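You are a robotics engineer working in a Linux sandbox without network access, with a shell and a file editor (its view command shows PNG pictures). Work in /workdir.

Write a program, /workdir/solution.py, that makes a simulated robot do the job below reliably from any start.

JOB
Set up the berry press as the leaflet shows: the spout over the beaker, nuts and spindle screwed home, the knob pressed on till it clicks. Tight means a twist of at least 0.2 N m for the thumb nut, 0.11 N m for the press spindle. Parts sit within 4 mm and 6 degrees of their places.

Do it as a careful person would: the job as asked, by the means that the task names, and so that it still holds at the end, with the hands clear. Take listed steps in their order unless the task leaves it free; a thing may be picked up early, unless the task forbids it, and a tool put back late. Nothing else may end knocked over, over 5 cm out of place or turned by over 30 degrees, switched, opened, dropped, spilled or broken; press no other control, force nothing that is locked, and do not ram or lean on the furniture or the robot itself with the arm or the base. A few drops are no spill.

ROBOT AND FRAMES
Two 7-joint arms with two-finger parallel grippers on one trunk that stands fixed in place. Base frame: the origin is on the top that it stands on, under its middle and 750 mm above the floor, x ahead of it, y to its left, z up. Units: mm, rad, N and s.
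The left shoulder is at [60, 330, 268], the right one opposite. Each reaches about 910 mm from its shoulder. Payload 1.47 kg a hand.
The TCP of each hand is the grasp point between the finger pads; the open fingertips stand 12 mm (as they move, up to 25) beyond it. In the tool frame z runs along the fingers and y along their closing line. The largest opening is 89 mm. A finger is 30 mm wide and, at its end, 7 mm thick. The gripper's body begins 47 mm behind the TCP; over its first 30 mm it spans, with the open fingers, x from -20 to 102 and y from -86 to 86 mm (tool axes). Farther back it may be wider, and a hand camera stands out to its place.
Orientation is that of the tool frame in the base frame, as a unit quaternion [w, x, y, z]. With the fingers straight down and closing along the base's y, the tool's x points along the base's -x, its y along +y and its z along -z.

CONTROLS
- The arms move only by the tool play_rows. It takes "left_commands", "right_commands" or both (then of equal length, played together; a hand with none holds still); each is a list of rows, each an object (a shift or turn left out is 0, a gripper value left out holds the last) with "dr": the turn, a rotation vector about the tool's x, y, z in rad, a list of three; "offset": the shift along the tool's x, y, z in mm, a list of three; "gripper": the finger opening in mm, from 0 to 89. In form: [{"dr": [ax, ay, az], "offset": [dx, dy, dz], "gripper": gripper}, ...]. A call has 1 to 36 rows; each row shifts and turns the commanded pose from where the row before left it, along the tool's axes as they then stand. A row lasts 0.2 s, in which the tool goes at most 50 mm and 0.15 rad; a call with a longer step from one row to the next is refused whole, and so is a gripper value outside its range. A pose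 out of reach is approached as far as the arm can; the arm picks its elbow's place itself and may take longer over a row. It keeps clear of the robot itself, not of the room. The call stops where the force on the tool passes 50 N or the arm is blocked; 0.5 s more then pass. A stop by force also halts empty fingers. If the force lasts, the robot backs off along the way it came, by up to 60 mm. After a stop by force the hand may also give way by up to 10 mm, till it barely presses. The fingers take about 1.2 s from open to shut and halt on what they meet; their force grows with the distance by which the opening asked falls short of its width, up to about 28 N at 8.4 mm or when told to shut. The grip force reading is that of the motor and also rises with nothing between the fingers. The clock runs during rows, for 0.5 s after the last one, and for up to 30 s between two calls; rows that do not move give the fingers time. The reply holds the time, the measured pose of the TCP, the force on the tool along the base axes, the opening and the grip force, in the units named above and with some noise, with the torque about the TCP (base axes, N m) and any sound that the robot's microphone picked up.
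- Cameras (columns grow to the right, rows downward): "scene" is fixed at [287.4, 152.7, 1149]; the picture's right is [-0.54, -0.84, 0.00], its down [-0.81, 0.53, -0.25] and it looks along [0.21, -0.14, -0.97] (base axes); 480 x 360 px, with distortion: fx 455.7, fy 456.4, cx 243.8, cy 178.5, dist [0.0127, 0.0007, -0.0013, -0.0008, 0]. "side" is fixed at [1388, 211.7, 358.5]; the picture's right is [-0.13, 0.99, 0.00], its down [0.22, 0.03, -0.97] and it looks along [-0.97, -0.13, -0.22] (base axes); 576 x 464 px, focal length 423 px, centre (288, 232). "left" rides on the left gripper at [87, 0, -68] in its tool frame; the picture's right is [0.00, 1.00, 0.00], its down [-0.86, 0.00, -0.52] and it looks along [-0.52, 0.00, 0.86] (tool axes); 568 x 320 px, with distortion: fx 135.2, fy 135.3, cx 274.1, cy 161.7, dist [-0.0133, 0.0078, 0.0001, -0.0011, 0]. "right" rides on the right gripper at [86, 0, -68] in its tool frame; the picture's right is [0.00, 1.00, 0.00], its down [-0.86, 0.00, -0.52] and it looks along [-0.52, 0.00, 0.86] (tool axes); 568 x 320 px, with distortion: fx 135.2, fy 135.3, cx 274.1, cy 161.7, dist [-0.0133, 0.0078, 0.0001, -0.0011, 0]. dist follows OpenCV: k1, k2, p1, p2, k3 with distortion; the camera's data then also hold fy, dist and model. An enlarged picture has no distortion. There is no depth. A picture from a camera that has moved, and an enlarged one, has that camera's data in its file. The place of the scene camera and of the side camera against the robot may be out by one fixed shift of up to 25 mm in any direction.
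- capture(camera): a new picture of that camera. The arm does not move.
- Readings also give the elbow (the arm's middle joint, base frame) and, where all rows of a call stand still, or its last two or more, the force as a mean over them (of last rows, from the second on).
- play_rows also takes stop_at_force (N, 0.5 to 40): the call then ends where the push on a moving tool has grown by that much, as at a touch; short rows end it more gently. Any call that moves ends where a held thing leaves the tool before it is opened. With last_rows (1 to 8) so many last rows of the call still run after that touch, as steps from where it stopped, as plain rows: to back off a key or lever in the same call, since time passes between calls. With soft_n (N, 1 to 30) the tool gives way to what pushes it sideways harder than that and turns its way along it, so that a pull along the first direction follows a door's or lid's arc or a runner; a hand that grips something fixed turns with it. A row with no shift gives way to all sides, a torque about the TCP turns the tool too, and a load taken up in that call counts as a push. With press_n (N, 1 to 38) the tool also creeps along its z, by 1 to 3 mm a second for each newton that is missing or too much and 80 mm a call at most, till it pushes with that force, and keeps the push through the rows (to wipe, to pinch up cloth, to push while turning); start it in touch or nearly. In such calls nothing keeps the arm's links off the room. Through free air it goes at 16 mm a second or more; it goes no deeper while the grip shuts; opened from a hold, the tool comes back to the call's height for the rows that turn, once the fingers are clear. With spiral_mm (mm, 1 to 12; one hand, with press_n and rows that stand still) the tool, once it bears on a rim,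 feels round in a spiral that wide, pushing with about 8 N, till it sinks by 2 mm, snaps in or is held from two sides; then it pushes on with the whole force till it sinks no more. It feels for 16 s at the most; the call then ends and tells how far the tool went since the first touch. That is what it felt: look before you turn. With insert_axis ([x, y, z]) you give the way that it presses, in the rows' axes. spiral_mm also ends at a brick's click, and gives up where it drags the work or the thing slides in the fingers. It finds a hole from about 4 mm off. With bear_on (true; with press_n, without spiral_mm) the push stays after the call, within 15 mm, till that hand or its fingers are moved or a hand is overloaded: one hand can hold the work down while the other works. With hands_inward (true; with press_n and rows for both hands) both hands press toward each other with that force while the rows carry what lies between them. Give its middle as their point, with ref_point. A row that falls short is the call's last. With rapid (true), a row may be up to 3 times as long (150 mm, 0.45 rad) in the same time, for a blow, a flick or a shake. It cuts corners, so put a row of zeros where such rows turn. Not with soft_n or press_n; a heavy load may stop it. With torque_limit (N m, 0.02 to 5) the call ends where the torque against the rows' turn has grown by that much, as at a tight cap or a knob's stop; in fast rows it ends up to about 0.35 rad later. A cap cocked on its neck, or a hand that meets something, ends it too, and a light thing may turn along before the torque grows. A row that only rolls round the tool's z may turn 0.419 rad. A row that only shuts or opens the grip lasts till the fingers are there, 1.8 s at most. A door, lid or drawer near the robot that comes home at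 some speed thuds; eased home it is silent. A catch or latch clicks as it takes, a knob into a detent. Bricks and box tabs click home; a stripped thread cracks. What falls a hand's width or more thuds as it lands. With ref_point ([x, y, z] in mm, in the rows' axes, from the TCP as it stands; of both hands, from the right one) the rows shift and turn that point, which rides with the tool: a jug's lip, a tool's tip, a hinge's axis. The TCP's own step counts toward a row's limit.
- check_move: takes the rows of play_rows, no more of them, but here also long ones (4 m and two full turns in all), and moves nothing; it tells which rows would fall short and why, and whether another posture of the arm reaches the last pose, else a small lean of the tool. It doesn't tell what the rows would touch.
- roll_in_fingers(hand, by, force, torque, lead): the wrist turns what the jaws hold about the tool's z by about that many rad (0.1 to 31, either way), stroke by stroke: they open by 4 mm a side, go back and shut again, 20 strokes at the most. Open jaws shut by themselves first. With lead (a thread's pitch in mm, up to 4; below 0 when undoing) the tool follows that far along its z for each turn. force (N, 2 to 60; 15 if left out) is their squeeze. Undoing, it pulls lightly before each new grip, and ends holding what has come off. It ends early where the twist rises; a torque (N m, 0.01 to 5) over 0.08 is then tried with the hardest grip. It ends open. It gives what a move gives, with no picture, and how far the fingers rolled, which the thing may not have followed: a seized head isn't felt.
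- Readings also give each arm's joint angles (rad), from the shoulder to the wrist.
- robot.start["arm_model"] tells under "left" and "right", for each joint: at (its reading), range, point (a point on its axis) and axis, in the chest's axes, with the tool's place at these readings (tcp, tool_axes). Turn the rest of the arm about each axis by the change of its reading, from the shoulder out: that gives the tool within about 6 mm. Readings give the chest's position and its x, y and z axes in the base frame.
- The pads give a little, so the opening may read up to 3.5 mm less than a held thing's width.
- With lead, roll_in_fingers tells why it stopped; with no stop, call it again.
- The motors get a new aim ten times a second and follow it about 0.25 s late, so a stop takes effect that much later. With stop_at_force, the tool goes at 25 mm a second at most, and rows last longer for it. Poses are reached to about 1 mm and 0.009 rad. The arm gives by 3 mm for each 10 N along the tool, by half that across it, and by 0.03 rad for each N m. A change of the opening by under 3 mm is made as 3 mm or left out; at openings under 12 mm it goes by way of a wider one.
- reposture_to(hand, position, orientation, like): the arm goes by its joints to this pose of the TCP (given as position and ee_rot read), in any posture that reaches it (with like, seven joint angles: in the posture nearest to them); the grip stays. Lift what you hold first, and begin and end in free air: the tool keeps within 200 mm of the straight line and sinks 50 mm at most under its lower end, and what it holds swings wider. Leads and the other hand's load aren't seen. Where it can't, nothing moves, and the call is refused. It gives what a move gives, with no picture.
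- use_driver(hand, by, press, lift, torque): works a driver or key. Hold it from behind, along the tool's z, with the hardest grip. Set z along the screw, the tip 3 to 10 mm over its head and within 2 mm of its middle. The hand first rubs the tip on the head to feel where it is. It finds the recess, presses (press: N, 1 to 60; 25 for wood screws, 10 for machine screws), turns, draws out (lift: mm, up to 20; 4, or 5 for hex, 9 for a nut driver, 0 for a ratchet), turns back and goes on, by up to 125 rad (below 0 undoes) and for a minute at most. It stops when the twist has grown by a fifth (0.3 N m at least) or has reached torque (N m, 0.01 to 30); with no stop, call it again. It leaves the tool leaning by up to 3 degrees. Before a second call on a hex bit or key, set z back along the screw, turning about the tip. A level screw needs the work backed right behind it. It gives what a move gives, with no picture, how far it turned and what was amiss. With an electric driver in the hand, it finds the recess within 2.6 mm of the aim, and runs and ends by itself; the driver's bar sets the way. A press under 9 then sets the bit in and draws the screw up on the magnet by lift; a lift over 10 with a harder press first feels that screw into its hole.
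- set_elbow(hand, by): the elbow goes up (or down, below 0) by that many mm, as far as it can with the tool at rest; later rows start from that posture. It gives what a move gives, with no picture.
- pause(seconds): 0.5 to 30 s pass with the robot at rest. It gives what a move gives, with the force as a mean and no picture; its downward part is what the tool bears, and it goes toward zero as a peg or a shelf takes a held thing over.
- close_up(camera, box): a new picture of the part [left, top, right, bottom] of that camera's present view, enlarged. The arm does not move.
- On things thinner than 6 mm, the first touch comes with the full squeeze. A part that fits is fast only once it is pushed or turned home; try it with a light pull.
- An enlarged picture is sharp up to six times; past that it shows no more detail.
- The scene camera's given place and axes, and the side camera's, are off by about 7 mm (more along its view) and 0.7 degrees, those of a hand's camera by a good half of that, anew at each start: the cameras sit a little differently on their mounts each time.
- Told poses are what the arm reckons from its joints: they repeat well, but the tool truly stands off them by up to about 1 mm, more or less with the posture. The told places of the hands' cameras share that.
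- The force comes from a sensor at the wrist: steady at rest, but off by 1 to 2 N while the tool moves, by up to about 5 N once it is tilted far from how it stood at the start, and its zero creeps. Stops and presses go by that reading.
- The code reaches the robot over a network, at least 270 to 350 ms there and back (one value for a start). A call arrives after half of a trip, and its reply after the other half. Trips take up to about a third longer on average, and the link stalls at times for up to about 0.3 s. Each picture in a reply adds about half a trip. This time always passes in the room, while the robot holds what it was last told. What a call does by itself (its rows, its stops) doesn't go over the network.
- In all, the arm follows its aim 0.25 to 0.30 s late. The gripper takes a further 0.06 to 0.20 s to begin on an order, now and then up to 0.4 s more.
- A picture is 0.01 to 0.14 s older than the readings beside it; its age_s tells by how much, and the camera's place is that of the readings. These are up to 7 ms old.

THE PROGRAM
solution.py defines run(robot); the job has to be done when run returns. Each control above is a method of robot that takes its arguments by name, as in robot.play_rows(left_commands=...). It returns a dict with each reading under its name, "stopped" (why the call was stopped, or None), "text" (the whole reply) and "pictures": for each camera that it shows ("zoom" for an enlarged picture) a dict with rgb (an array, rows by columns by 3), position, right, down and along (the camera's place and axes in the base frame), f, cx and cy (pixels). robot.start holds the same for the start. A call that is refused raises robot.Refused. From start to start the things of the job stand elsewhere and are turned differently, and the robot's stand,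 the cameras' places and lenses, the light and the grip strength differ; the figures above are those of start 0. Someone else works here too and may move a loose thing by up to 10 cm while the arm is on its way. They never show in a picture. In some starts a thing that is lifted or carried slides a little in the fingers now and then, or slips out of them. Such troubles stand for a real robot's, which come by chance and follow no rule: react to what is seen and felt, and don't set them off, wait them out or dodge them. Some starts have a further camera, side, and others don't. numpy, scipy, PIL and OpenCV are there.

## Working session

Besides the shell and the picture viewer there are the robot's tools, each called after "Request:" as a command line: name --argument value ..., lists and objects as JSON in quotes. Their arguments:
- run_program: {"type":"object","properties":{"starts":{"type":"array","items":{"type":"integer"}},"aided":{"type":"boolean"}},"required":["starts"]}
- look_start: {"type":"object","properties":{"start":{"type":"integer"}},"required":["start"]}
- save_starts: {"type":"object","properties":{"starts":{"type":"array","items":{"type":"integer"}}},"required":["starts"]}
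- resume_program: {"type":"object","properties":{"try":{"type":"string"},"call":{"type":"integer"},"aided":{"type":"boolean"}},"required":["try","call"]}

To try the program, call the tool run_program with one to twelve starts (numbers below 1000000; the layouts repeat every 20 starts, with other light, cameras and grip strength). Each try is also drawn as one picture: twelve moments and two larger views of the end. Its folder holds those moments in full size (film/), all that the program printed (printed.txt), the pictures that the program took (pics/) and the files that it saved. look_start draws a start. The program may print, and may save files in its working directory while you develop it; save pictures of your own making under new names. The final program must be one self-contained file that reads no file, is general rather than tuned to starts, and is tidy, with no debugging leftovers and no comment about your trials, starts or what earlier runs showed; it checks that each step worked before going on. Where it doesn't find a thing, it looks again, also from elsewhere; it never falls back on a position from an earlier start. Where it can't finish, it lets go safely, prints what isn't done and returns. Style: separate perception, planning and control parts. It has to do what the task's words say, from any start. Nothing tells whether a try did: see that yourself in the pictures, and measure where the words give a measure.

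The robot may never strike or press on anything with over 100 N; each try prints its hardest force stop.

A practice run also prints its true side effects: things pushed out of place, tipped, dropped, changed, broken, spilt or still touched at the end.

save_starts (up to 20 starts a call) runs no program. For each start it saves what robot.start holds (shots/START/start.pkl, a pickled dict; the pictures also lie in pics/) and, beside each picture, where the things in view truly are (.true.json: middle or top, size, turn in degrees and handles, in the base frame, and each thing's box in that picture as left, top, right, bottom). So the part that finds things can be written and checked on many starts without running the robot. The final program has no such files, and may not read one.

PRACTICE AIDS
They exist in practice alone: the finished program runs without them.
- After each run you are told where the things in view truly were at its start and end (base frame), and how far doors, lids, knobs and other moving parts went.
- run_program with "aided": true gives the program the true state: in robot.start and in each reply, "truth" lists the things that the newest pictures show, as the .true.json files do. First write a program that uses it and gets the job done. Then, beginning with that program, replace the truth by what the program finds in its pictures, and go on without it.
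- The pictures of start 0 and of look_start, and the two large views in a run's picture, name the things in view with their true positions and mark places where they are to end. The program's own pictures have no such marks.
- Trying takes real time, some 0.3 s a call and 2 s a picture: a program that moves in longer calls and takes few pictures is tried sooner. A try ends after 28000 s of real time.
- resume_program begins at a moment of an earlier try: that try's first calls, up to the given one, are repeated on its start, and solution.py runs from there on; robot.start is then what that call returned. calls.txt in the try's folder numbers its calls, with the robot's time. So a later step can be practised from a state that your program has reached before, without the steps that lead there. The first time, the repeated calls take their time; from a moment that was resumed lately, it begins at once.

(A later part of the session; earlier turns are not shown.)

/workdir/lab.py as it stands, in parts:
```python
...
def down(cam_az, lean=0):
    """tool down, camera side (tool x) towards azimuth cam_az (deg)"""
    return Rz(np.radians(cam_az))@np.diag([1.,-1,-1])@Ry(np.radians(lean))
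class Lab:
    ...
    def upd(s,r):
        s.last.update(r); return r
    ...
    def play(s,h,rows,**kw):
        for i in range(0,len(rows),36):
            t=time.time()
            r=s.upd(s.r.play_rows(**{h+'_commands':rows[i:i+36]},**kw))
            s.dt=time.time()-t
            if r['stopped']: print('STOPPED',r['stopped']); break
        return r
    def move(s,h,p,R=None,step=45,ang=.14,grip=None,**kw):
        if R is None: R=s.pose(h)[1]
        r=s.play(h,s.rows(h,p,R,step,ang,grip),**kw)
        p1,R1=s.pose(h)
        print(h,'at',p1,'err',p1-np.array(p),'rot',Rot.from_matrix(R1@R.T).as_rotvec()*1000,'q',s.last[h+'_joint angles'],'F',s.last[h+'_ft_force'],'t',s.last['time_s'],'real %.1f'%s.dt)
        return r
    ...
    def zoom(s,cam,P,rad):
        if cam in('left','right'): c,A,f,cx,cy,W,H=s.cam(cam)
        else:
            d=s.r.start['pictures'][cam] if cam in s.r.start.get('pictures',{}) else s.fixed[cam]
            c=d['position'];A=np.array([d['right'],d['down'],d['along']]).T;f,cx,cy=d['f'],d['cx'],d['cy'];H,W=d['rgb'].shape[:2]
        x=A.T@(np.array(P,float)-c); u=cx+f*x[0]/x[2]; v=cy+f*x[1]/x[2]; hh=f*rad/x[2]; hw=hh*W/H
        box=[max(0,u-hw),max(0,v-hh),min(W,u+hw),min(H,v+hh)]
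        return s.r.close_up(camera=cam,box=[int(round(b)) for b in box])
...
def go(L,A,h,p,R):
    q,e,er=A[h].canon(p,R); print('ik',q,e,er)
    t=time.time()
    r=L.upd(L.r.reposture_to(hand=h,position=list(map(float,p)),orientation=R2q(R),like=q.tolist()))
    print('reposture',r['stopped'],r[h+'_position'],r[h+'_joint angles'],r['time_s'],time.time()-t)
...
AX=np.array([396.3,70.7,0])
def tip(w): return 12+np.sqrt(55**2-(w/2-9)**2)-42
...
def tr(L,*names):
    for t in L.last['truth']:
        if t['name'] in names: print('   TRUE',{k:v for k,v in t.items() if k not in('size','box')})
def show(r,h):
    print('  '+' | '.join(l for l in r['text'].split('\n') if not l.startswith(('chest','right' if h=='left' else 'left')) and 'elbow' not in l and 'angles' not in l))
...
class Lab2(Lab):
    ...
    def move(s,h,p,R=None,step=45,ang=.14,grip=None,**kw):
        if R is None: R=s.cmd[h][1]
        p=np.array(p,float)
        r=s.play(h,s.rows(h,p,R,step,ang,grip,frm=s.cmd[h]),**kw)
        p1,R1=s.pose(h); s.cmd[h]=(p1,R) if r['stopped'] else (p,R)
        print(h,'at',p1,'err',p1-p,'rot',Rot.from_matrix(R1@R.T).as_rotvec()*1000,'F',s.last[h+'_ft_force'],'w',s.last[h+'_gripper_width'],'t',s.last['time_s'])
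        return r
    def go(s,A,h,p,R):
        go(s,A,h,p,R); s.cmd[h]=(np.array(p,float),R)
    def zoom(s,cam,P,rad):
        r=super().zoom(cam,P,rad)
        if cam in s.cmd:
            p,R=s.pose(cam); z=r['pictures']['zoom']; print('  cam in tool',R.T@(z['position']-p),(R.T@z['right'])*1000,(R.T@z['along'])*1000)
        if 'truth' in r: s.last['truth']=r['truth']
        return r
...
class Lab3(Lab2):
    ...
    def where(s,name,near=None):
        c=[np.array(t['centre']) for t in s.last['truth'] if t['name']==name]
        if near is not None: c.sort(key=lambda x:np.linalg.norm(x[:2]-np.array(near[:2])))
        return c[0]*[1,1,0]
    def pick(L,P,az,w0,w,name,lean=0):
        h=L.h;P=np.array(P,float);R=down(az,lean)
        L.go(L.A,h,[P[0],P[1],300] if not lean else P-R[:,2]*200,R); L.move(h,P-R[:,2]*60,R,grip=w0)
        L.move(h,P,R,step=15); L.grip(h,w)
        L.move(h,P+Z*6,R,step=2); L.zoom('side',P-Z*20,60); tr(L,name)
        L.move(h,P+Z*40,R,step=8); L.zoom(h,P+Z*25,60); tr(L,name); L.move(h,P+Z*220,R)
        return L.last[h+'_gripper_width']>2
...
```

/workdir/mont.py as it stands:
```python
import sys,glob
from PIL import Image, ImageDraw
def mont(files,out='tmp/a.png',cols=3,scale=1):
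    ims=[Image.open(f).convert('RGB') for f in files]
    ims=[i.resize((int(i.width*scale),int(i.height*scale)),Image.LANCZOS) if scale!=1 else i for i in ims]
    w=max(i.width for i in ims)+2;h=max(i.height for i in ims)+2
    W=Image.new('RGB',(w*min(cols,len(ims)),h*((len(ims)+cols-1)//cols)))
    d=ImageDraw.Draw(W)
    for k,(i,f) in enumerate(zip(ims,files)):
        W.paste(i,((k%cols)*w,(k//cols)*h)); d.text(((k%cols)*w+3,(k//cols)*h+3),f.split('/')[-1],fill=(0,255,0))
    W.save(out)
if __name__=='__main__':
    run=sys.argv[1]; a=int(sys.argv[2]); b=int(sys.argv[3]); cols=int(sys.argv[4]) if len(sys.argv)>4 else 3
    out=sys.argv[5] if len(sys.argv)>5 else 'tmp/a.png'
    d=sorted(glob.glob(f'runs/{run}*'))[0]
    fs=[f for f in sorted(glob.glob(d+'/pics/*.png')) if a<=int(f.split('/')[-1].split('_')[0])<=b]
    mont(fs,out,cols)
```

Request:
resume_program --try "006_start0" --call 118 --aided true

```text
start 0: the program ran to its end; ended at 261 s after 59 calls; force stops 0; side effects: bp nut0 is still touched; picture: runs/009_start0/film.png
truly, at the start (base frame, mm): juice beaker middle [366.0, -248.0, 32.0], turned -33.0 degrees; juice pan middle [245.0, -53.0, 24.0], turned -135.0 degrees; currant basket middle [479.0, -131.0, 42.0], turned -125.0 degrees; pressing plate middle [686.0, 177.0, 30.0], turned -23.0 degrees; cross beam middle [549.0, 286.0, 19.0], turned 126.0 degrees; thumb nut middle [602.0, 98.0, 20.0], turned 153.0 degrees; thumb nut middle [701.0, 295.0, 20.0], turned 25.0 degrees; press spindle middle [561.0, 8.0, 22.0], turned 91.0 degrees; star knob middle [590.0, -52.0, 25.0], turned -42.0 degrees; nutcracker lever middle [190.0, 723.0, 218.0], turned to 95.0 degrees (shut 95.0, open 0.0); spinner lid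 middle [503.0, 649.0, 156.0], turned to -0.0 degrees (shut 0.0, open 100.0); spinner basket middle [499.0, 654.0, 80.0], turned to -0.0 degrees (shut 0.0, open 360.0); salad spinner middle [500.0, 667.0, 79.0], turned 45.0 degrees; nutcracker middle [269.0, 828.0, 41.0], turned 143.0 degrees; walnut middle [90.0, 674.0, 20.0], turned 46.0 degrees; walnut middle [62.0, 650.0, 20.0], turned 47.0 degrees
truly, at the end (base frame, mm): juice beaker middle [464.0, 3.0, 44.0], turned -32.0 degrees; juice pan middle [407.0, 59.0, 84.0], turned 46.0 degrees; currant basket middle [397.0, 70.0, 106.0], turned -124.0 degrees; pressing plate middle [397.0, 70.0, 136.0], turned -20.0 degrees; cross beam middle [396.0, 70.0, 169.0], turned -135.0 degrees; thumb nut middle [602.0, 99.0, 239.0], turned 157.0 degrees; thumb nut middle [701.0, 295.0, 20.0], turned 25.0 degrees; press spindle middle [561.0, 8.0, 22.0], turned 91.0 degrees; star knob middle [590.0, -52.0, 25.0], turned -42.0 degrees; press stand middle [414.0, 53.0, 101.0], turned 45.0 degrees; press work board middle [435.0, 32.0, 17.0], turned 45.0 degrees; press leaflet middle [226.0, 242.0, 133.0], turned 46.0 degrees
truly, parts that move: nutcracker lever turns from 95 (shut) to 0 (open) degrees: 95 at the start, 95 to 95 on the way, 95 at the end; spinner lid turns from 0 (shut) to 100 (open) degrees: -0 at the start, -0 to -0 on the way, -0 at the end; spinner basket turns from 0 (shut) to 360 (open) degrees: -0 at the start, -0 to -0 on the way, -0 at the end
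]}
STOPPED stopped in row 18 (left hand): the force on the tool changed by as much as was asked; the commanded pose now lies on the row's line, as far along as the tool got
left at [396.6  70.5 189.5] err [ 0.3  -0.2  10.41] rot [ 0.   0.  -1.1] F [-0.6, -0.7, -1.6] w 39.3 t 242.2
  time_s: 242.2 | left_position: [396.6, 70.5, 189.5] | left_ee_rot: [0.0, 0.925, 0.38, 0.0] | left_ft_force: [-0.6, -0.7, -1.6] | left_ft_torque: [0.13, -0.06, 0.01] | left_gripper_width: 39.3 | left_finger_force: 28.0 | left joints allow a turn about the tool's z of: [4.538, -1.571] | stopped in row 18 (left hand): the force on the tool changed by as much as was asked; the commanded pose now lies on the row's line, as far along as the tool got
  cam in tool [ 86.55   0.2  -68.5 ] [  -0.41 1000.01    1.5 ] [-515.92   -1.38  856.6 ]
   TRUE {'name': 'cross beam', 'centre': [396.0, 70.0, 169.0], 'yaw': -135.0, 'tilt': 0, 'foot_top_z': [162.0, 176.0]}
grip 56 -> 56.1 0.0
left at [395.3  71.  299.3] err [-1.   0.3 -0.7] rot [-1.85 -0.76 -1.1 ] F [-0.5, -0.3, 0.3] w 56.1 t 245.4
   TRUE {'name': 'cross beam', 'centre': [396.0, 70.0, 169.0], 'yaw': -135.0, 'tilt': 0, 'foot_top_z': [162.0, 176.0]}
ik [ 0.4   0.4  -0.    1.3  -0.    1.43 -0.38] 0.0020185071290943295 1.4531105848855848e-06
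reposture None [602.0, 98.1, 299.8] [0.394, 0.407, 0.01, 1.3, 0.0, 1.438, -0.382] 249.3 3.137331008911133
left at [602.2  97.9 101.7] err [ 0.2  -0.1  -0.07] rot [-2.93  3.38 -0.49] F [-0.1, -0.2, 0.5] w 50.1 t 251.2
left at [601.9  98.3  42.1] err [-0.1   0.3   0.33] rot [-2.93  3.38 -0.49] F [-0.7, -0.1, 0.6] w 50.1 t 252.8
grip 0 -> 26.1 27.5
left at [602.4  97.5  48.5] err [ 0.4  -0.5   0.73] rot [-1.85  0.77  1.36] F [-0.6, -0.1, 0.1] w 26.1 t 255.8
   TRUE {'name': 'thumb nut', 'centre': [602.0, 98.0, 26.0], 'yaw': 157.0, 'tilt': 0, 'foot_top_z': [18.0, 34.0]}
   TRUE {'name': 'thumb nut', 'centre': [701.0, 295.0, 20.0], 'yaw': 25.0, 'tilt': 0, 'foot_top_z': [12.0, 28.0]}
left at [601.8  97.7  82.2] err [-0.2  -0.3   0.43] rot [-1.85  0.77  1.36] F [-0.2, -0.4, 0.1] w 26.1 t 258.1
  cam in tool [ 87.17  -0.04 -68.43] [ -0.79 999.99   0.75] [-519.81   -1.01  854.3 ]
   TRUE {'name': 'thumb nut', 'centre': [601.0, 98.0, 60.0], 'yaw': 157.0, 'tilt': 0, 'foot_top_z': [52.0, 68.0]}
   TRUE {'name': 'thumb nut', 'centre': [701.0, 295.0, 20.0], 'yaw': 25.0, 'tilt': 0, 'foot_top_z': [12.0, 28.0]}
left at [602.3  98.1 261.4] err [ 0.3   0.1  -0.37] rot [0.77 1.85 1.36] F [-0.5, -0.2, -0.2] w 26.1 t 261.0
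```

```bash
cd /workdir; grep -v "^ik\|cam in tool" runs/009_start0/printed.txt | cut -c1-180 ; ls runs/009_start0/pics | grep png | tr '\n' ' '; tail -1 runs/009_start0/calls.txt
```

```text
5.1
reposture None [366.5, 100.3, 300.1] [0.634, -0.326, 0.009, 2.164, 0.0, 1.302, -1.716] 178.1 3.4798479080200195
left at [366.6 100.3 152.6] err [ 0.07 -0.17  0.43] rot [ 3.38 -2.93 -1.36] F [-0.5, -0.3, -2.6] w 5.1 t 179.9
   TRUE {'name': 'currant basket', 'centre': [397.0, 71.0, 116.0], 'yaw': -124.0, 'tilt': 1, 'foot_top_z': [85.0, 146.0]}
STOPPED stopped in row 8 (left hand): the force on the tool changed by as much as was asked; the commanded pose now lies on the row's line, as far along as the tool got
left at [367.   99.2 143. ] err [ 0.47 -1.27 10.83] rot [ 0.77 -1.85 -1.36] F [-0.7, -0.2, -1.4] w 5.1 t 183.1
  time_s: 183.1 | left_position: [367.0, 99.2, 143.0] | left_ee_rot: [0.001, -0.382, 0.924, 0.0] | left_ft_force: [-0.7, -0.2, -1.4] | left_ft_torque: [0.08, 0.0, -0.01] | left_gri
   TRUE {'name': 'currant basket', 'centre': [397.0, 70.0, 106.0], 'yaw': -124.0, 'tilt': 0, 'foot_top_z': [76.0, 136.0]}
grip 20 -> 20.1 0.3
left at [365.7 102.5 298.9] err [-0.83  2.03 -1.1 ] rot [-0.32 -4.46 -1.36] F [-0.6, -0.5, 0.0] w 20.1 t 187.4
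   TRUE {'name': 'currant basket', 'centre': [398.0, 70.0, 106.0], 'yaw': -124.0, 'tilt': 0, 'foot_top_z': [76.0, 136.0]}
reposture None [685.9, 177.2, 299.9] [0.244, 0.698, -0.01, 0.841, 0.007, 1.604, -0.548] 190.5 2.5511550903320312
   TRUE {'name': 'pressing plate', 'centre': [686.0, 177.0, 30.0], 'yaw': -23.0, 'tilt': 0, 'foot_top_z': [12.0, 48.0]}
reposture None [685.9, 177.3, 299.8] [0.244, 0.698, -0.01, 0.843, 0.007, 1.602, -0.55] 191.9 1.1596601009368896
left at [686.2 177.  112.6] err [ 0.2   0.   -0.36] rot [ 0.    0.   -2.34] F [-0.7, -0.3, 0.2] w 50.1 t 193.9
left at [686.5 177.1  52.9] err [ 0.5   0.1  -0.06] rot [ 0.    0.   -0.49] F [0.0, -0.3, 0.4] w 50.1 t 195.6
grip 0 -> 21.6 28.1
left at [685.4 176.7  58. ] err [-0.6  -0.3  -0.96] rot [ 0.76  1.85 -2.34] F [-0.3, -0.3, -1.6] w 21.6 t 198.6
   TRUE {'name': 'pressing plate', 'centre': [685.0, 177.0, 35.0], 'yaw': -23.0, 'tilt': 0, 'foot_top_z': [17.0, 53.0]}
left at [686.5 177.   93. ] err [0.5  0.   0.04] rot [ 0.    0.   -2.34] F [-0.4, -0.6, -1.3] w 21.6 t 200.9
   TRUE {'name': 'pressing plate', 'centre': [686.0, 177.0, 70.0], 'yaw': -23.0, 'tilt': 0, 'foot_top_z': [52.0, 87.0]}
left at [686.1 177.1 272. ] err [ 0.1   0.1  -0.96] rot [ 0.76  1.85 -2.34] F [-0.4, 0.0, -1.4] w 21.6 t 203.7
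reposture None [396.3, 70.5, 300.0] [0.627, -0.183, 0.028, 2.03, 0.005, 1.295, -0.134] 206.7 4.0109782218933105
left at [396.9  70.6 183.7] err [ 0.6  -0.1  -0.26] rot [ 0.76  1.85 -2.34] F [0.6, -0.8, -2.0] w 21.6 t 208.1
   TRUE {'name': 'pressing plate', 'centre': [396.0, 71.0, 152.0], 'yaw': -20.0, 'tilt': 2, 'foot_top_z': [132.0, 172.0]}
STOPPED stopped in row 11 (left hand): the force on the tool changed by as much as was asked; the commanded pose now lies on the row's line, as far along as the tool got
left at [397.1  70.9 168.5] err [ 0.8   0.2  22.54] rot [-3.38 -2.93 -2.34] F [0.0, -0.2, -1.2] w 21.6 t 211.9
  time_s: 211.9 | left_position: [397.1, 70.9, 168.5] | left_ee_rot: [0.001, 0.924, -0.384, 0.002] | left_ft_force: [0.0, -0.2, -1.2] | left_ft_torque: [0.03, -0.01, 0.0] | left_gr
   TRUE {'name': 'pressing plate', 'centre': [397.0, 71.0, 136.0], 'yaw': -20.0, 'tilt': 0, 'foot_top_z': [118.0, 154.0]}
grip 36 -> 36.0 0.0
left at [395.9  70.4 299.3] err [-0.4 -0.3 -0.7] rot [-2.61 -1.08 -2.34] F [-0.1, -0.3, 0.4] w 36.0 t 215.2
   TRUE {'name': 'pressing plate', 'centre': [397.0, 70.0, 136.0], 'yaw': -20.0, 'tilt': 0, 'foot_top_z': [118.0, 154.0]}
reposture None [548.7, 285.1, 299.4] [0.332, 0.04, -0.244, 1.791, 0.007, 1.312, -0.862] 218.3 2.687230348587036
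   TRUE {'name': 'cross beam', 'centre': [549.0, 286.0, 19.0], 'yaw': 126.0, 'tilt': 0, 'foot_top_z': [12.0, 26.0]}
reposture None [549.1, 285.5, 299.5] [0.33, 0.04, -0.244, 1.789, 0.007, 1.312, -0.864] 220.9 2.5131423473358154
left at [549.1 286.   97.6] err [0.4  0.1  0.11] rot [ 1.78 -0.91  2.49] F [-0.1, -0.1, 0.6] w 63.9 t 222.7
left at [548.8 285.7  37. ] err [ 0.1  -0.2  -0.49] rot [ 4.47 -0.05  2.49] F [-0.1, 0.1, 0.6] w 63.9 t 224.3
grip 0 -> 39.3 28.3
left at [548.3 285.6  43.4] err [-0.4  -0.3  -0.09] rot [ 1.78 -0.91  2.49] F [-0.2, 0.0, -1.8] w 39.3 t 227.6
   TRUE {'name': 'cross beam', 'centre': [548.0, 286.0, 23.0], 'yaw': 126.0, 'tilt': 0, 'foot_top_z': [16.0, 30.0]}
left at [548.8 285.8  77.2] err [ 0.1  -0.1  -0.29] rot [ 1.78 -0.91  2.49] F [-0.3, 0.0, -1.8] w 39.3 t 229.8
   TRUE {'name': 'cross beam', 'centre': [549.0, 286.0, 57.0], 'yaw': 126.0, 'tilt': 0, 'foot_top_z': [50.0, 64.0]}
left at [548.5 286.3 257.4] err [-0.2   0.4  -0.09] rot [ 1.78 -0.91  2.49] F [-0.1, -0.3, -1.5] w 39.3 t 232.1
reposture None [395.9, 70.3, 300.0] [0.625, -0.185, 0.031, 2.032, 0.005, 1.295, 1.433] 235.7 6.3860883712768555
left at [396.3  70.9 219.3] err [0.   0.2  0.21] rot [-1.85 -0.76 -1.1 ] F [0.0, -0.4, -1.5] w 39.3 t 236.9
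   TRUE {'name': 'cross beam', 'centre': [396.0, 70.0, 199.0], 'yaw': -135.0, 'tilt': 0, 'foot_top_z': [191.0, 206.0]}
STOPPED stopped in row 18 (left hand): the force on the tool changed by as much as was asked; the commanded pose now lies on the row's line, as far along as the tool got
left at [396.6  70.5 189.5] err [ 0.3  -0.2  10.41] rot [ 0.   0.  -1.1] F [-0.6, -0.7, -1.6] w 39.3 t 242.2
  time_s: 242.2 | left_position: [396.6, 70.5, 189.5] | left_ee_rot: [0.0, 0.925, 0.38, 0.0] | left_ft_force: [-0.6, -0.7, -1.6] | left_ft_torque: [0.13, -0.06, 0.01] | left_grippe
   TRUE {'name': 'cross beam', 'centre': [396.0, 70.0, 169.0], 'yaw': -135.0, 'tilt': 0, 'foot_top_z': [162.0, 176.0]}
grip 56 -> 56.1 0.0
left at [395.3  71.  299.3] err [-1.   0.3 -0.7] rot [-1.85 -0.76 -1.1 ] F [-0.5, -0.3, 0.3] w 56.1 t 245.4
   TRUE {'name': 'cross beam', 'centre': [396.0, 70.0, 169.0], 'yaw': -135.0, 'tilt': 0, 'foot_top_z': [162.0, 176.0]}
reposture None [602.0, 98.1, 299.8] [0.394, 0.407, 0.01, 1.3, 0.0, 1.438, -0.382] 249.3 3.137331008911133
left at [602.2  97.9 101.7] err [ 0.2  -0.1  -0.07] rot [-2.93  3.38 -0.49] F [-0.1, -0.2, 0.5] w 50.1 t 251.2
left at [601.9  98.3  42.1] err [-0.1   0.3   0.33] rot [-2.93  3.38 -0.49] F [-0.7, -0.1, 0.6] w 50.1 t 252.8
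grip 0 -> 26.1 27.5
left at [602.4  97.5  48.5] err [ 0.4  -0.5   0.73] rot [-1.85  0.77  1.36] F [-0.6, -0.1, 0.1] w 26.1 t 255.8
   TRUE {'name': 'thumb nut', 'centre': [602.0, 98.0, 26.0], 'yaw': 157.0, 'tilt': 0, 'foot_top_z': [18.0, 34.0]}
   TRUE {'name': 'thumb nut', 'centre': [701.0, 295.0, 20.0], 'yaw': 25.0, 'tilt': 0, 'foot_top_z': [12.0, 28.0]}
left at [601.8  97.7  82.2] err [-0.2  -0.3   0.43] rot [-1.85  0.77  1.36] F [-0.2, -0.4, 0.1] w 26.1 t 258.1
   TRUE {'name': 'thumb nut', 'centre': [601.0, 98.0, 60.0], 'yaw': 157.0, 'tilt': 0, 'foot_top_z': [52.0, 68.0]}
   TRUE {'name': 'thumb nut', 'centre': [701.0, 295.0, 20.0], 'yaw': 25.0, 'tilt': 0, 'foot_top_z': [12.0, 28.0]}
left at [602.3  98.1 261.4] err [ 0.3   0.1  -0.37] rot [0.77 1.85 1.36] F [-0.5, -0.2, -0.2] w 26.1 t 261.0
149_zoom.png 150_zoom.png 153_zoom.png 156_zoom.png 158_zoom.png 165_zoom.png 167_zoom.png 172_zoom.png 173_zoom.png 175_zoom.png 178_zoom.png 181_zoom.png 187_zoom.png 190_zoom.png 194_zoom.png 195_zoom.png 198_zoom.png 201_zoom.png 202_zoom.png 209_zoom.png 211_zoom.png 177 261.0 s play_rows
```

```bash
cd /workdir; cat > solution.py <<'EOF'
import os,sys,time
sys.path.insert(0,'/workdir')
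from lab import *
def run(robot):
    L=Lab3(robot);A=L.A;h='left'
    print(L.last['left_gripper_width'])
    if L.last['left_gripper_width']<2: return
    S=AX+U*88; R=down(-45); off=5+tip(28)
    L.go(A,h,S+Z*280,R); L.move(h,S+Z*(189+8+off),R)
    L.zoom(h,S+Z*195,40); L.zoom('side',S+Z*195,40); tr(L,'thumb nut')
    show(L.move(h,S+Z*(189-8+off),R,step=1,stop_at_force=4),h); L.zoom('side',S+Z*195,40); tr(L,'thumb nut')
    show(L.play(h,[{}]*5,press_n=5),h); L.zoom('side',S+Z*195,40); tr(L,'thumb nut')
    for k in range(4):
        r=L.upd(robot.roll_in_fingers(hand=h,by=6.28,lead=1.25,force=15,torque=0.3)); show(r,h); print(r['left_joint angles']); L.zoom('side',S+Z*195,40); tr(L,'thumb nut')
EOF
```

```text
(no output)
```

Request:
resume_program --try "009_start0" --call 177 --aided true

```text
start 0: the program ran to its end; ended at 263 s after 0 calls; force stops 0; side effects: none; picture: runs/010_start0/film.png
truly, at the start (base frame, mm): juice beaker middle [366.0, -248.0, 32.0], turned -33.0 degrees; juice pan middle [245.0, -53.0, 24.0], turned -135.0 degrees; currant basket middle [479.0, -131.0, 42.0], turned -125.0 degrees; pressing plate middle [686.0, 177.0, 30.0], turned -23.0 degrees; cross beam middle [549.0, 286.0, 19.0], turned 126.0 degrees; thumb nut middle [602.0, 98.0, 20.0], turned 153.0 degrees; thumb nut middle [701.0, 295.0, 20.0], turned 25.0 degrees; press spindle middle [561.0, 8.0, 22.0], turned 91.0 degrees; star knob middle [590.0, -52.0, 25.0], turned -42.0 degrees; nutcracker lever middle [190.0, 723.0, 218.0], turned to 95.0 degrees (shut 95.0, open 0.0); spinner lid middle [503.0, 649.0, 156.0], turned to -0.0 degrees (shut 0.0, open 100.0); spinner basket middle [499.0, 654.0, 80.0], turned to -0.0 degrees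 (shut 0.0, open 360.0); salad spinner middle [500.0, 667.0, 79.0], turned 45.0 degrees; nutcracker middle [269.0, 828.0, 41.0], turned 143.0 degrees; walnut middle [90.0, 674.0, 20.0], turned 46.0 degrees; walnut middle [62.0, 650.0, 20.0], turned 47.0 degrees
truly, at the end (base frame, mm): juice beaker middle [464.0, 3.0, 44.0], turned -32.0 degrees; juice pan middle [407.0, 59.0, 84.0], turned 46.0 degrees; currant basket middle [398.0, 70.0, 106.0], turned -124.0 degrees; pressing plate middle [690.0, 175.0, 30.0], turned -15.0 degrees; cross beam middle [397.0, 71.0, 169.0], turned -135.0 degrees; thumb nut middle [658.0, 75.0, 20.0], turned 142.0 degrees; thumb nut middle [701.0, 295.0, 20.0], turned 25.0 degrees; press spindle middle [561.0, 8.0, 22.0], turned 91.0 degrees; star knob middle [590.0, -52.0, 25.0], turned -42.0 degrees; press stand middle [414.0, 53.0, 101.0], turned 45.0 degrees; press work board middle [435.0, 32.0, 17.0], turned 45.0 degrees; press leaflet middle [226.0, 242.0, 133.0], turned 46.0 degrees
truly, parts that move: nutcracker lever turns from 95 (shut) to 0 (open) degrees: 95 at the start, 95 to 95 on the way, 95 at the end; spinner lid turns from 0 (shut) to 100 (open) degrees: -0 at the start, -0 to -0 on the way, -0 at the end; spinner basket turns from 0 (shut) to 360 (open) degrees: -0 at the start, -0 to -0 on the way, -0 at the end
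0.0
```

```bash
cd /workdir; cat > solution.py <<'EOF'
import os,sys,time
sys.path.insert(0,'/workdir')
from lab import *
def run(robot):
    L=Lab3(robot);A=L.A;h='left'
    for i in range(2):
        L.zoom(h,[640,100,20],200); c=L.where('thumb nut',[602,98]); 
        if L.pick([c[0],c[1],12+5+tip(28)],-45,50,0,'thumb nut'): break
    S=AX+U*88; R=down(-45); off=5+tip(28)
    L.go(A,h,S+Z*280,R); L.move(h,S+Z*(189+8+off),R)
    L.zoom(h,S+Z*195,40); L.zoom('side',S+Z*195,40); tr(L,'thumb nut')
    show(L.move(h,S+Z*(189-8+off),R,step=1,stop_at_force=4),h); L.zoom('side',S+Z*195,40); tr(L,'thumb nut')
    show(L.play(h,[{}]*5,press_n=5),h); L.zoom('side',S+Z*195,40); tr(L,'thumb nut')
    for k in range(4):
        r=L.upd(robot.roll_in_fingers(hand=h,by=6.28,lead=1.25,force=15,torque=0.3)); show(r,h); print(r['left_joint angles']); L.zoom('side',S+Z*195,40); tr(L,'thumb nut')
EOF
```

```text
(no output)
```

Request:
resume_program --try "009_start0" --call 177 --aided true

```text
start 0: the program ran to its end; ended at 404 s after 26 calls; force stops 0; side effects: none; picture: runs/011_start0/film.png
truly, at the start (base frame, mm): juice beaker middle [366.0, -248.0, 32.0], turned -33.0 degrees; juice pan middle [245.0, -53.0, 24.0], turned -135.0 degrees; currant basket middle [479.0, -131.0, 42.0], turned -125.0 degrees; pressing plate middle [686.0, 177.0, 30.0], turned -23.0 degrees; cross beam middle [549.0, 286.0, 19.0], turned 126.0 degrees; thumb nut middle [602.0, 98.0, 20.0], turned 153.0 degrees; thumb nut middle [701.0, 295.0, 20.0], turned 25.0 degrees; press spindle middle [561.0, 8.0, 22.0], turned 91.0 degrees; star knob middle [590.0, -52.0, 25.0], turned -42.0 degrees; nutcracker lever middle [190.0, 723.0, 218.0], turned to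 95.0 degrees (shut 95.0, open 0.0); spinner lid middle [503.0, 649.0, 156.0], turned to -0.0 degrees (shut 0.0, open 100.0); spinner basket middle [499.0, 654.0, 80.0], turned to -0.0 degrees (shut 0.0, open 360.0); salad spinner middle [500.0, 667.0, 79.0], turned 45.0 degrees; nutcracker middle [269.0, 828.0, 41.0], turned 143.0 degrees; walnut middle [90.0, 674.0, 20.0], turned 46.0 degrees; walnut middle [62.0, 650.0, 20.0], turned 47.0 degrees
truly, at the end (base frame, mm): juice beaker middle [464.0, 3.0, 44.0], turned -32.0 degrees; juice pan middle [407.0, 59.0, 84.0], turned 46.0 degrees; currant basket middle [398.0, 70.0, 106.0], turned -124.0 degrees; pressing plate middle [690.0, 175.0, 30.0], turned -15.0 degrees; cross beam middle [397.0, 71.0, 169.0], turned -135.0 degrees; thumb nut middle [458.0, 133.0, 187.0], turned 158.0 degrees; thumb nut middle [701.0, 295.0, 20.0], turned 25.0 degrees; press spindle middle [561.0, 8.0, 22.0], turned 91.0 degrees; star knob middle [590.0, -52.0, 25.0], turned -42.0 degrees; press stand middle [414.0, 53.0, 101.0], turned 45.0 degrees; press work board middle [435.0, 32.0, 17.0], turned 45.0 degrees; press leaflet middle [226.0, 242.0, 133.0], turned 46.0 degrees
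truly, parts that move: nutcracker lever turns from 95 (shut) to 0 (open) degrees: 95 at the start, 95 to 95 on the way, 95 at the end; spinner lid turns from 0 (shut) to 100 (open) degrees: -0 at the start, -0 to -0 on the way, -0 at the end; spinner basket turns from 0 (shut) to 360 (open) degrees: -0 at the start, -0 to -0 on the way, -0 at the end
3.0, 'tilt': 0, 'foot_top_z': [184.0, 200.0]}
   TRUE {'name': 'thumb nut', 'centre': [701.0, 295.0, 20.0], 'yaw': 25.0, 'tilt': 0, 'foot_top_z': [12.0, 28.0]}
  time_s: 314.9 | left_position: [458.2, 133.6, 213.5] | left_ee_rot: [0.003, 0.924, -0.382, -0.002] | left_ft_force: [-0.5, -0.6, 0.7] | left_mean force: [-0.43, -0.62, 0.79] | left_ft_torque: [0.09, -0.08, 0.0] | left_gripper_width: 41.7 | left_finger_force: 0.0 | fingers rolled: 6.283 | strokes: 4
[0.319, -0.066, 0.134, 2.157, 0.016, 1.054, -0.339]
   TRUE {'name': 'thumb nut', 'centre': [458.0, 133.0, 191.0], 'yaw': 144.0, 'tilt': 0, 'foot_top_z': [183.0, 199.0]}
   TRUE {'name': 'thumb nut', 'centre': [701.0, 295.0, 20.0], 'yaw': 25.0, 'tilt': 0, 'foot_top_z': [12.0, 28.0]}
  time_s: 344.6 | left_position: [458.3, 133.2, 212.8] | left_ee_rot: [0.005, 0.926, -0.379, 0.0] | left_ft_force: [-0.6, -0.5, 0.4] | left_mean force: [-0.61, -0.44, 0.62] | left_ft_torque: [0.09, -0.09, 0.0] | left_gripper_width: 41.7 | left_finger_force: 0.0 | fingers rolled: 6.283 | strokes: 4
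[0.283, -0.066, 0.168, 2.161, 0.024, 1.047, -0.34]
   TRUE {'name': 'thumb nut', 'centre': [458.0, 133.0, 190.0], 'yaw': 144.0, 'tilt': 0, 'foot_top_z': [182.0, 198.0]}
   TRUE {'name': 'thumb nut', 'centre': [701.0, 295.0, 20.0], 'yaw': 25.0, 'tilt': 0, 'foot_top_z': [12.0, 28.0]}
  time_s: 374.3 | left_position: [458.3, 133.3, 211.6] | left_ee_rot: [0.008, 0.926, -0.377, -0.003] | left_ft_force: [-0.4, -0.5, 0.5] | left_mean force: [-0.23, -0.48, 0.59] | left_ft_torque: [0.09, -0.06, 0.0] | left_gripper_width: 41.7 | left_finger_force: 0.0 | fingers rolled: 6.283 | strokes: 4
[0.265, -0.061, 0.182, 2.157, 0.031, 1.052, -0.342]
   TRUE {'name': 'thumb nut', 'centre': [458.0, 133.0, 188.0], 'yaw': 147.0, 'tilt': 0, 'foot_top_z': [180.0, 196.0]}
   TRUE {'name': 'thumb nut', 'centre': [701.0, 295.0, 20.0], 'yaw': 25.0, 'tilt': 0, 'foot_top_z': [12.0, 28.0]}
  time_s: 403.7 | left_position: [458.6, 133.8, 210.6] | left_ee_rot: [0.013, 0.926, -0.377, -0.002] | left_ft_force: [-0.4, -0.9, 0.4] | left_mean force: [-0.29, -0.78, 0.32] | left_ft_torque: [0.15, -0.07, 0.0] | left_gripper_width: 41.1 | left_finger_force: 0.1 | fingers rolled: 6.283 | strokes: 4
[0.257, -0.065, 0.187, 2.164, 0.045, 1.044, -0.354]
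   TRUE {'name': 'thumb nut', 'centre': [458.0, 133.0, 187.0], 'yaw': 158.0, 'tilt': 0, 'foot_top_z': [179.0, 195.0]}
   TRUE {'name': 'thumb nut', 'centre': [701.0, 295.0, 20.0], 'yaw': 25.0, 'tilt': 0, 'foot_top_z': [12.0, 28.0]}
```

```bash
cd /workdir; grep -v "^ik\|cam in tool\|701.0, 295" runs/011_start0/printed.txt | cut -c1-700 | tail -32; python3 mont.py 011 0 999 4
```

```text
reposture None [657.9, 75.3, 299.8] [0.394, 0.742, 0.014, 0.768, -0.007, 1.632, -0.382] 264.6 2.6193864345550537
left at [657.4  75.  101.3] err [-0.6   0.   -0.47] rot [-2.61 -1.08 -0.49] F [-0.6, -0.2, 0.4] w 50.1 t 266.6
left at [658.5  74.8  41.9] err [ 0.5  -0.2   0.13] rot [-5.22 -2.16 -2.34] F [-0.2, -0.8, 0.6] w 50.1 t 268.2
grip 0 -> 27.6 28.1
left at [657.9  75.1  48.1] err [-0.1   0.1   0.33] rot [-5.22 -2.16 -2.34] F [-0.2, -0.1, -0.1] w 27.6 t 271.3
   TRUE {'name': 'thumb nut', 'centre': [658.0, 75.0, 26.0], 'yaw': 143.0, 'tilt': 0, 'foot_top_z': [18.0, 34.0]}
left at [657.8  75.   82.4] err [-0.2   0.    0.63] rot [-5.22 -2.16 -2.34] F [-0.6, -0.5, -0.1] w 27.6 t 273.6
   TRUE {'name': 'thumb nut', 'centre': [658.0, 75.0, 60.0], 'yaw': 143.0, 'tilt': 0, 'foot_top_z': [52.0, 68.0]}
left at [657.4  74.9 260.1] err [-0.6  -0.1  -1.67] rot [-0.32  4.46 -3.11] F [-0.3, -0.7, -0.6] w 27.6 t 275.6
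reposture None [458.2, 132.9, 279.8] [0.386, -0.112, 0.07, 2.016, 0.01, 1.239, -0.335] 277.8 3.761040210723877
left at [458.3 133.1 226.9] err [-0.23  0.17  0.13] rot [-1.85  0.76 -2.34] F [0.0, 0.1, -0.2] w 27.6 t 279.0
   TRUE {'name': 'thumb nut', 'centre': [458.0, 133.0, 205.0], 'yaw': 143.0, 'tilt': 0, 'foot_top_z': [197.0, 213.0]}
STOPPED stopped in row 14 (left hand): the force on the tool changed by as much as was asked; the commanded pose now lies on the row's line, as far along as the tool got
left at [458.3 133.1 214.2] err [-0.23  0.17  3.43] rot [-1.85  0.76 -2.34] F [-0.9, -0.6, 0.3] w 27.6 t 283.5
  time_s: 283.5 | left_position: [458.3, 133.1, 214.2] | left_ee_rot: [0.001, 0.924, -0.384, 0.0] | left_ft_force: [-0.9, -0.6, 0.3] | left_ft_torque: [0.02, -0.04, 0.01] | left_gripper_width: 27.6 | left_finger_force: 28.1 | left joints allow a turn about the tool's z of: [2.618, -3.316] | stopped in row 14 (left hand): the force on the tool changed by as much as was asked; the commanded pose now lies on the row's line, as far along as the tool got
   TRUE {'name': 'thumb nut', 'centre': [458.0, 133.0, 192.0], 'yaw': 143.0, 'tilt': 0, 'foot_top_z': [184.0, 200.0]}
  time_s: 285.8 | left_position: [458.3, 133.1, 214.2] | left_ee_rot: [0.002, 0.924, -0.384, 0.0] | left_ft_force: [-2.4, 0.4, 4.1] | left_mean force: [-2.58, 0.48, 4.07] | left_ft_torque: [0.03, 0.06, -0.02] | left_gripper_width: 27.6 | left_finger_force: 27.7 | left joints allow a turn about the tool's z of: [2.618, -3.316]
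   TRUE {'name': 'thumb nut', 'centre': [458.0, 133.0, 192.0], 'yaw': 143.0, 'tilt': 0, 'foot_top_z': [184.0, 200.0]}
  time_s: 314.9 | left_position: [458.2, 133.6, 213.5] | left_ee_rot: [0.003, 0.924, -0.382, -0.002] | left_ft_force: [-0.5, -0.6, 0.7] | left_mean force: [-0.43, -0.62, 0.79] | left_ft_torque: [0.09, -0.08, 0.0] | left_gripper_width: 41.7 | left_finger_force: 0.0 | fingers rolled: 6.283 | strokes: 4
[0.319, -0.066, 0.134, 2.157, 0.016, 1.054, -0.339]
   TRUE {'name': 'thumb nut', 'centre': [458.0, 133.0, 191.0], 'yaw': 144.0, 'tilt': 0, 'foot_top_z': [183.0, 199.0]}
  time_s: 344.6 | left_position: [458.3, 133.2, 212.8] | left_ee_rot: [0.005, 0.926, -0.379, 0.0] | left_ft_force: [-0.6, -0.5, 0.4] | left_mean force: [-0.61, -0.44, 0.62] | left_ft_torque: [0.09, -0.09, 0.0] | left_gripper_width: 41.7 | left_finger_force: 0.0 | fingers rolled: 6.283 | strokes: 4
[0.283, -0.066, 0.168, 2.161, 0.024, 1.047, -0.34]
   TRUE {'name': 'thumb nut', 'centre': [458.0, 133.0, 190.0], 'yaw': 144.0, 'tilt': 0, 'foot_top_z': [182.0, 198.0]}
  time_s: 374.3 | left_position: [458.3, 133.3, 211.6] | left_ee_rot: [0.008, 0.926, -0.377, -0.003] | left_ft_force: [-0.4, -0.5, 0.5] | left_mean force: [-0.23, -0.48, 0.59] | left_ft_torque: [0.09, -0.06, 0.0] | left_gripper_width: 41.7 | left_finger_force: 0.0 | fingers rolled: 6.283 | strokes: 4
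[0.265, -0.061, 0.182, 2.157, 0.031, 1.052, -0.342]
   TRUE {'name': 'thumb nut', 'centre': [458.0, 133.0, 188.0], 'yaw': 147.0, 'tilt': 0, 'foot_top_z': [180.0, 196.0]}
  time_s: 403.7 | left_position: [458.6, 133.8, 210.6] | left_ee_rot: [0.013, 0.926, -0.377, -0.002] | left_ft_force: [-0.4, -0.9, 0.4] | left_mean force: [-0.29, -0.78, 0.32] | left_ft_torque: [0.15, -0.07, 0.0] | left_gripper_width: 41.1 | left_finger_force: 0.1 | fingers rolled: 6.283 | strokes: 4
[0.257, -0.065, 0.187, 2.164, 0.045, 1.044, -0.354]
   TRUE {'name': 'thumb nut', 'centre': [458.0, 133.0, 187.0], 'yaw': 158.0, 'tilt': 0, 'foot_top_z': [179.0, 195.0]}
```

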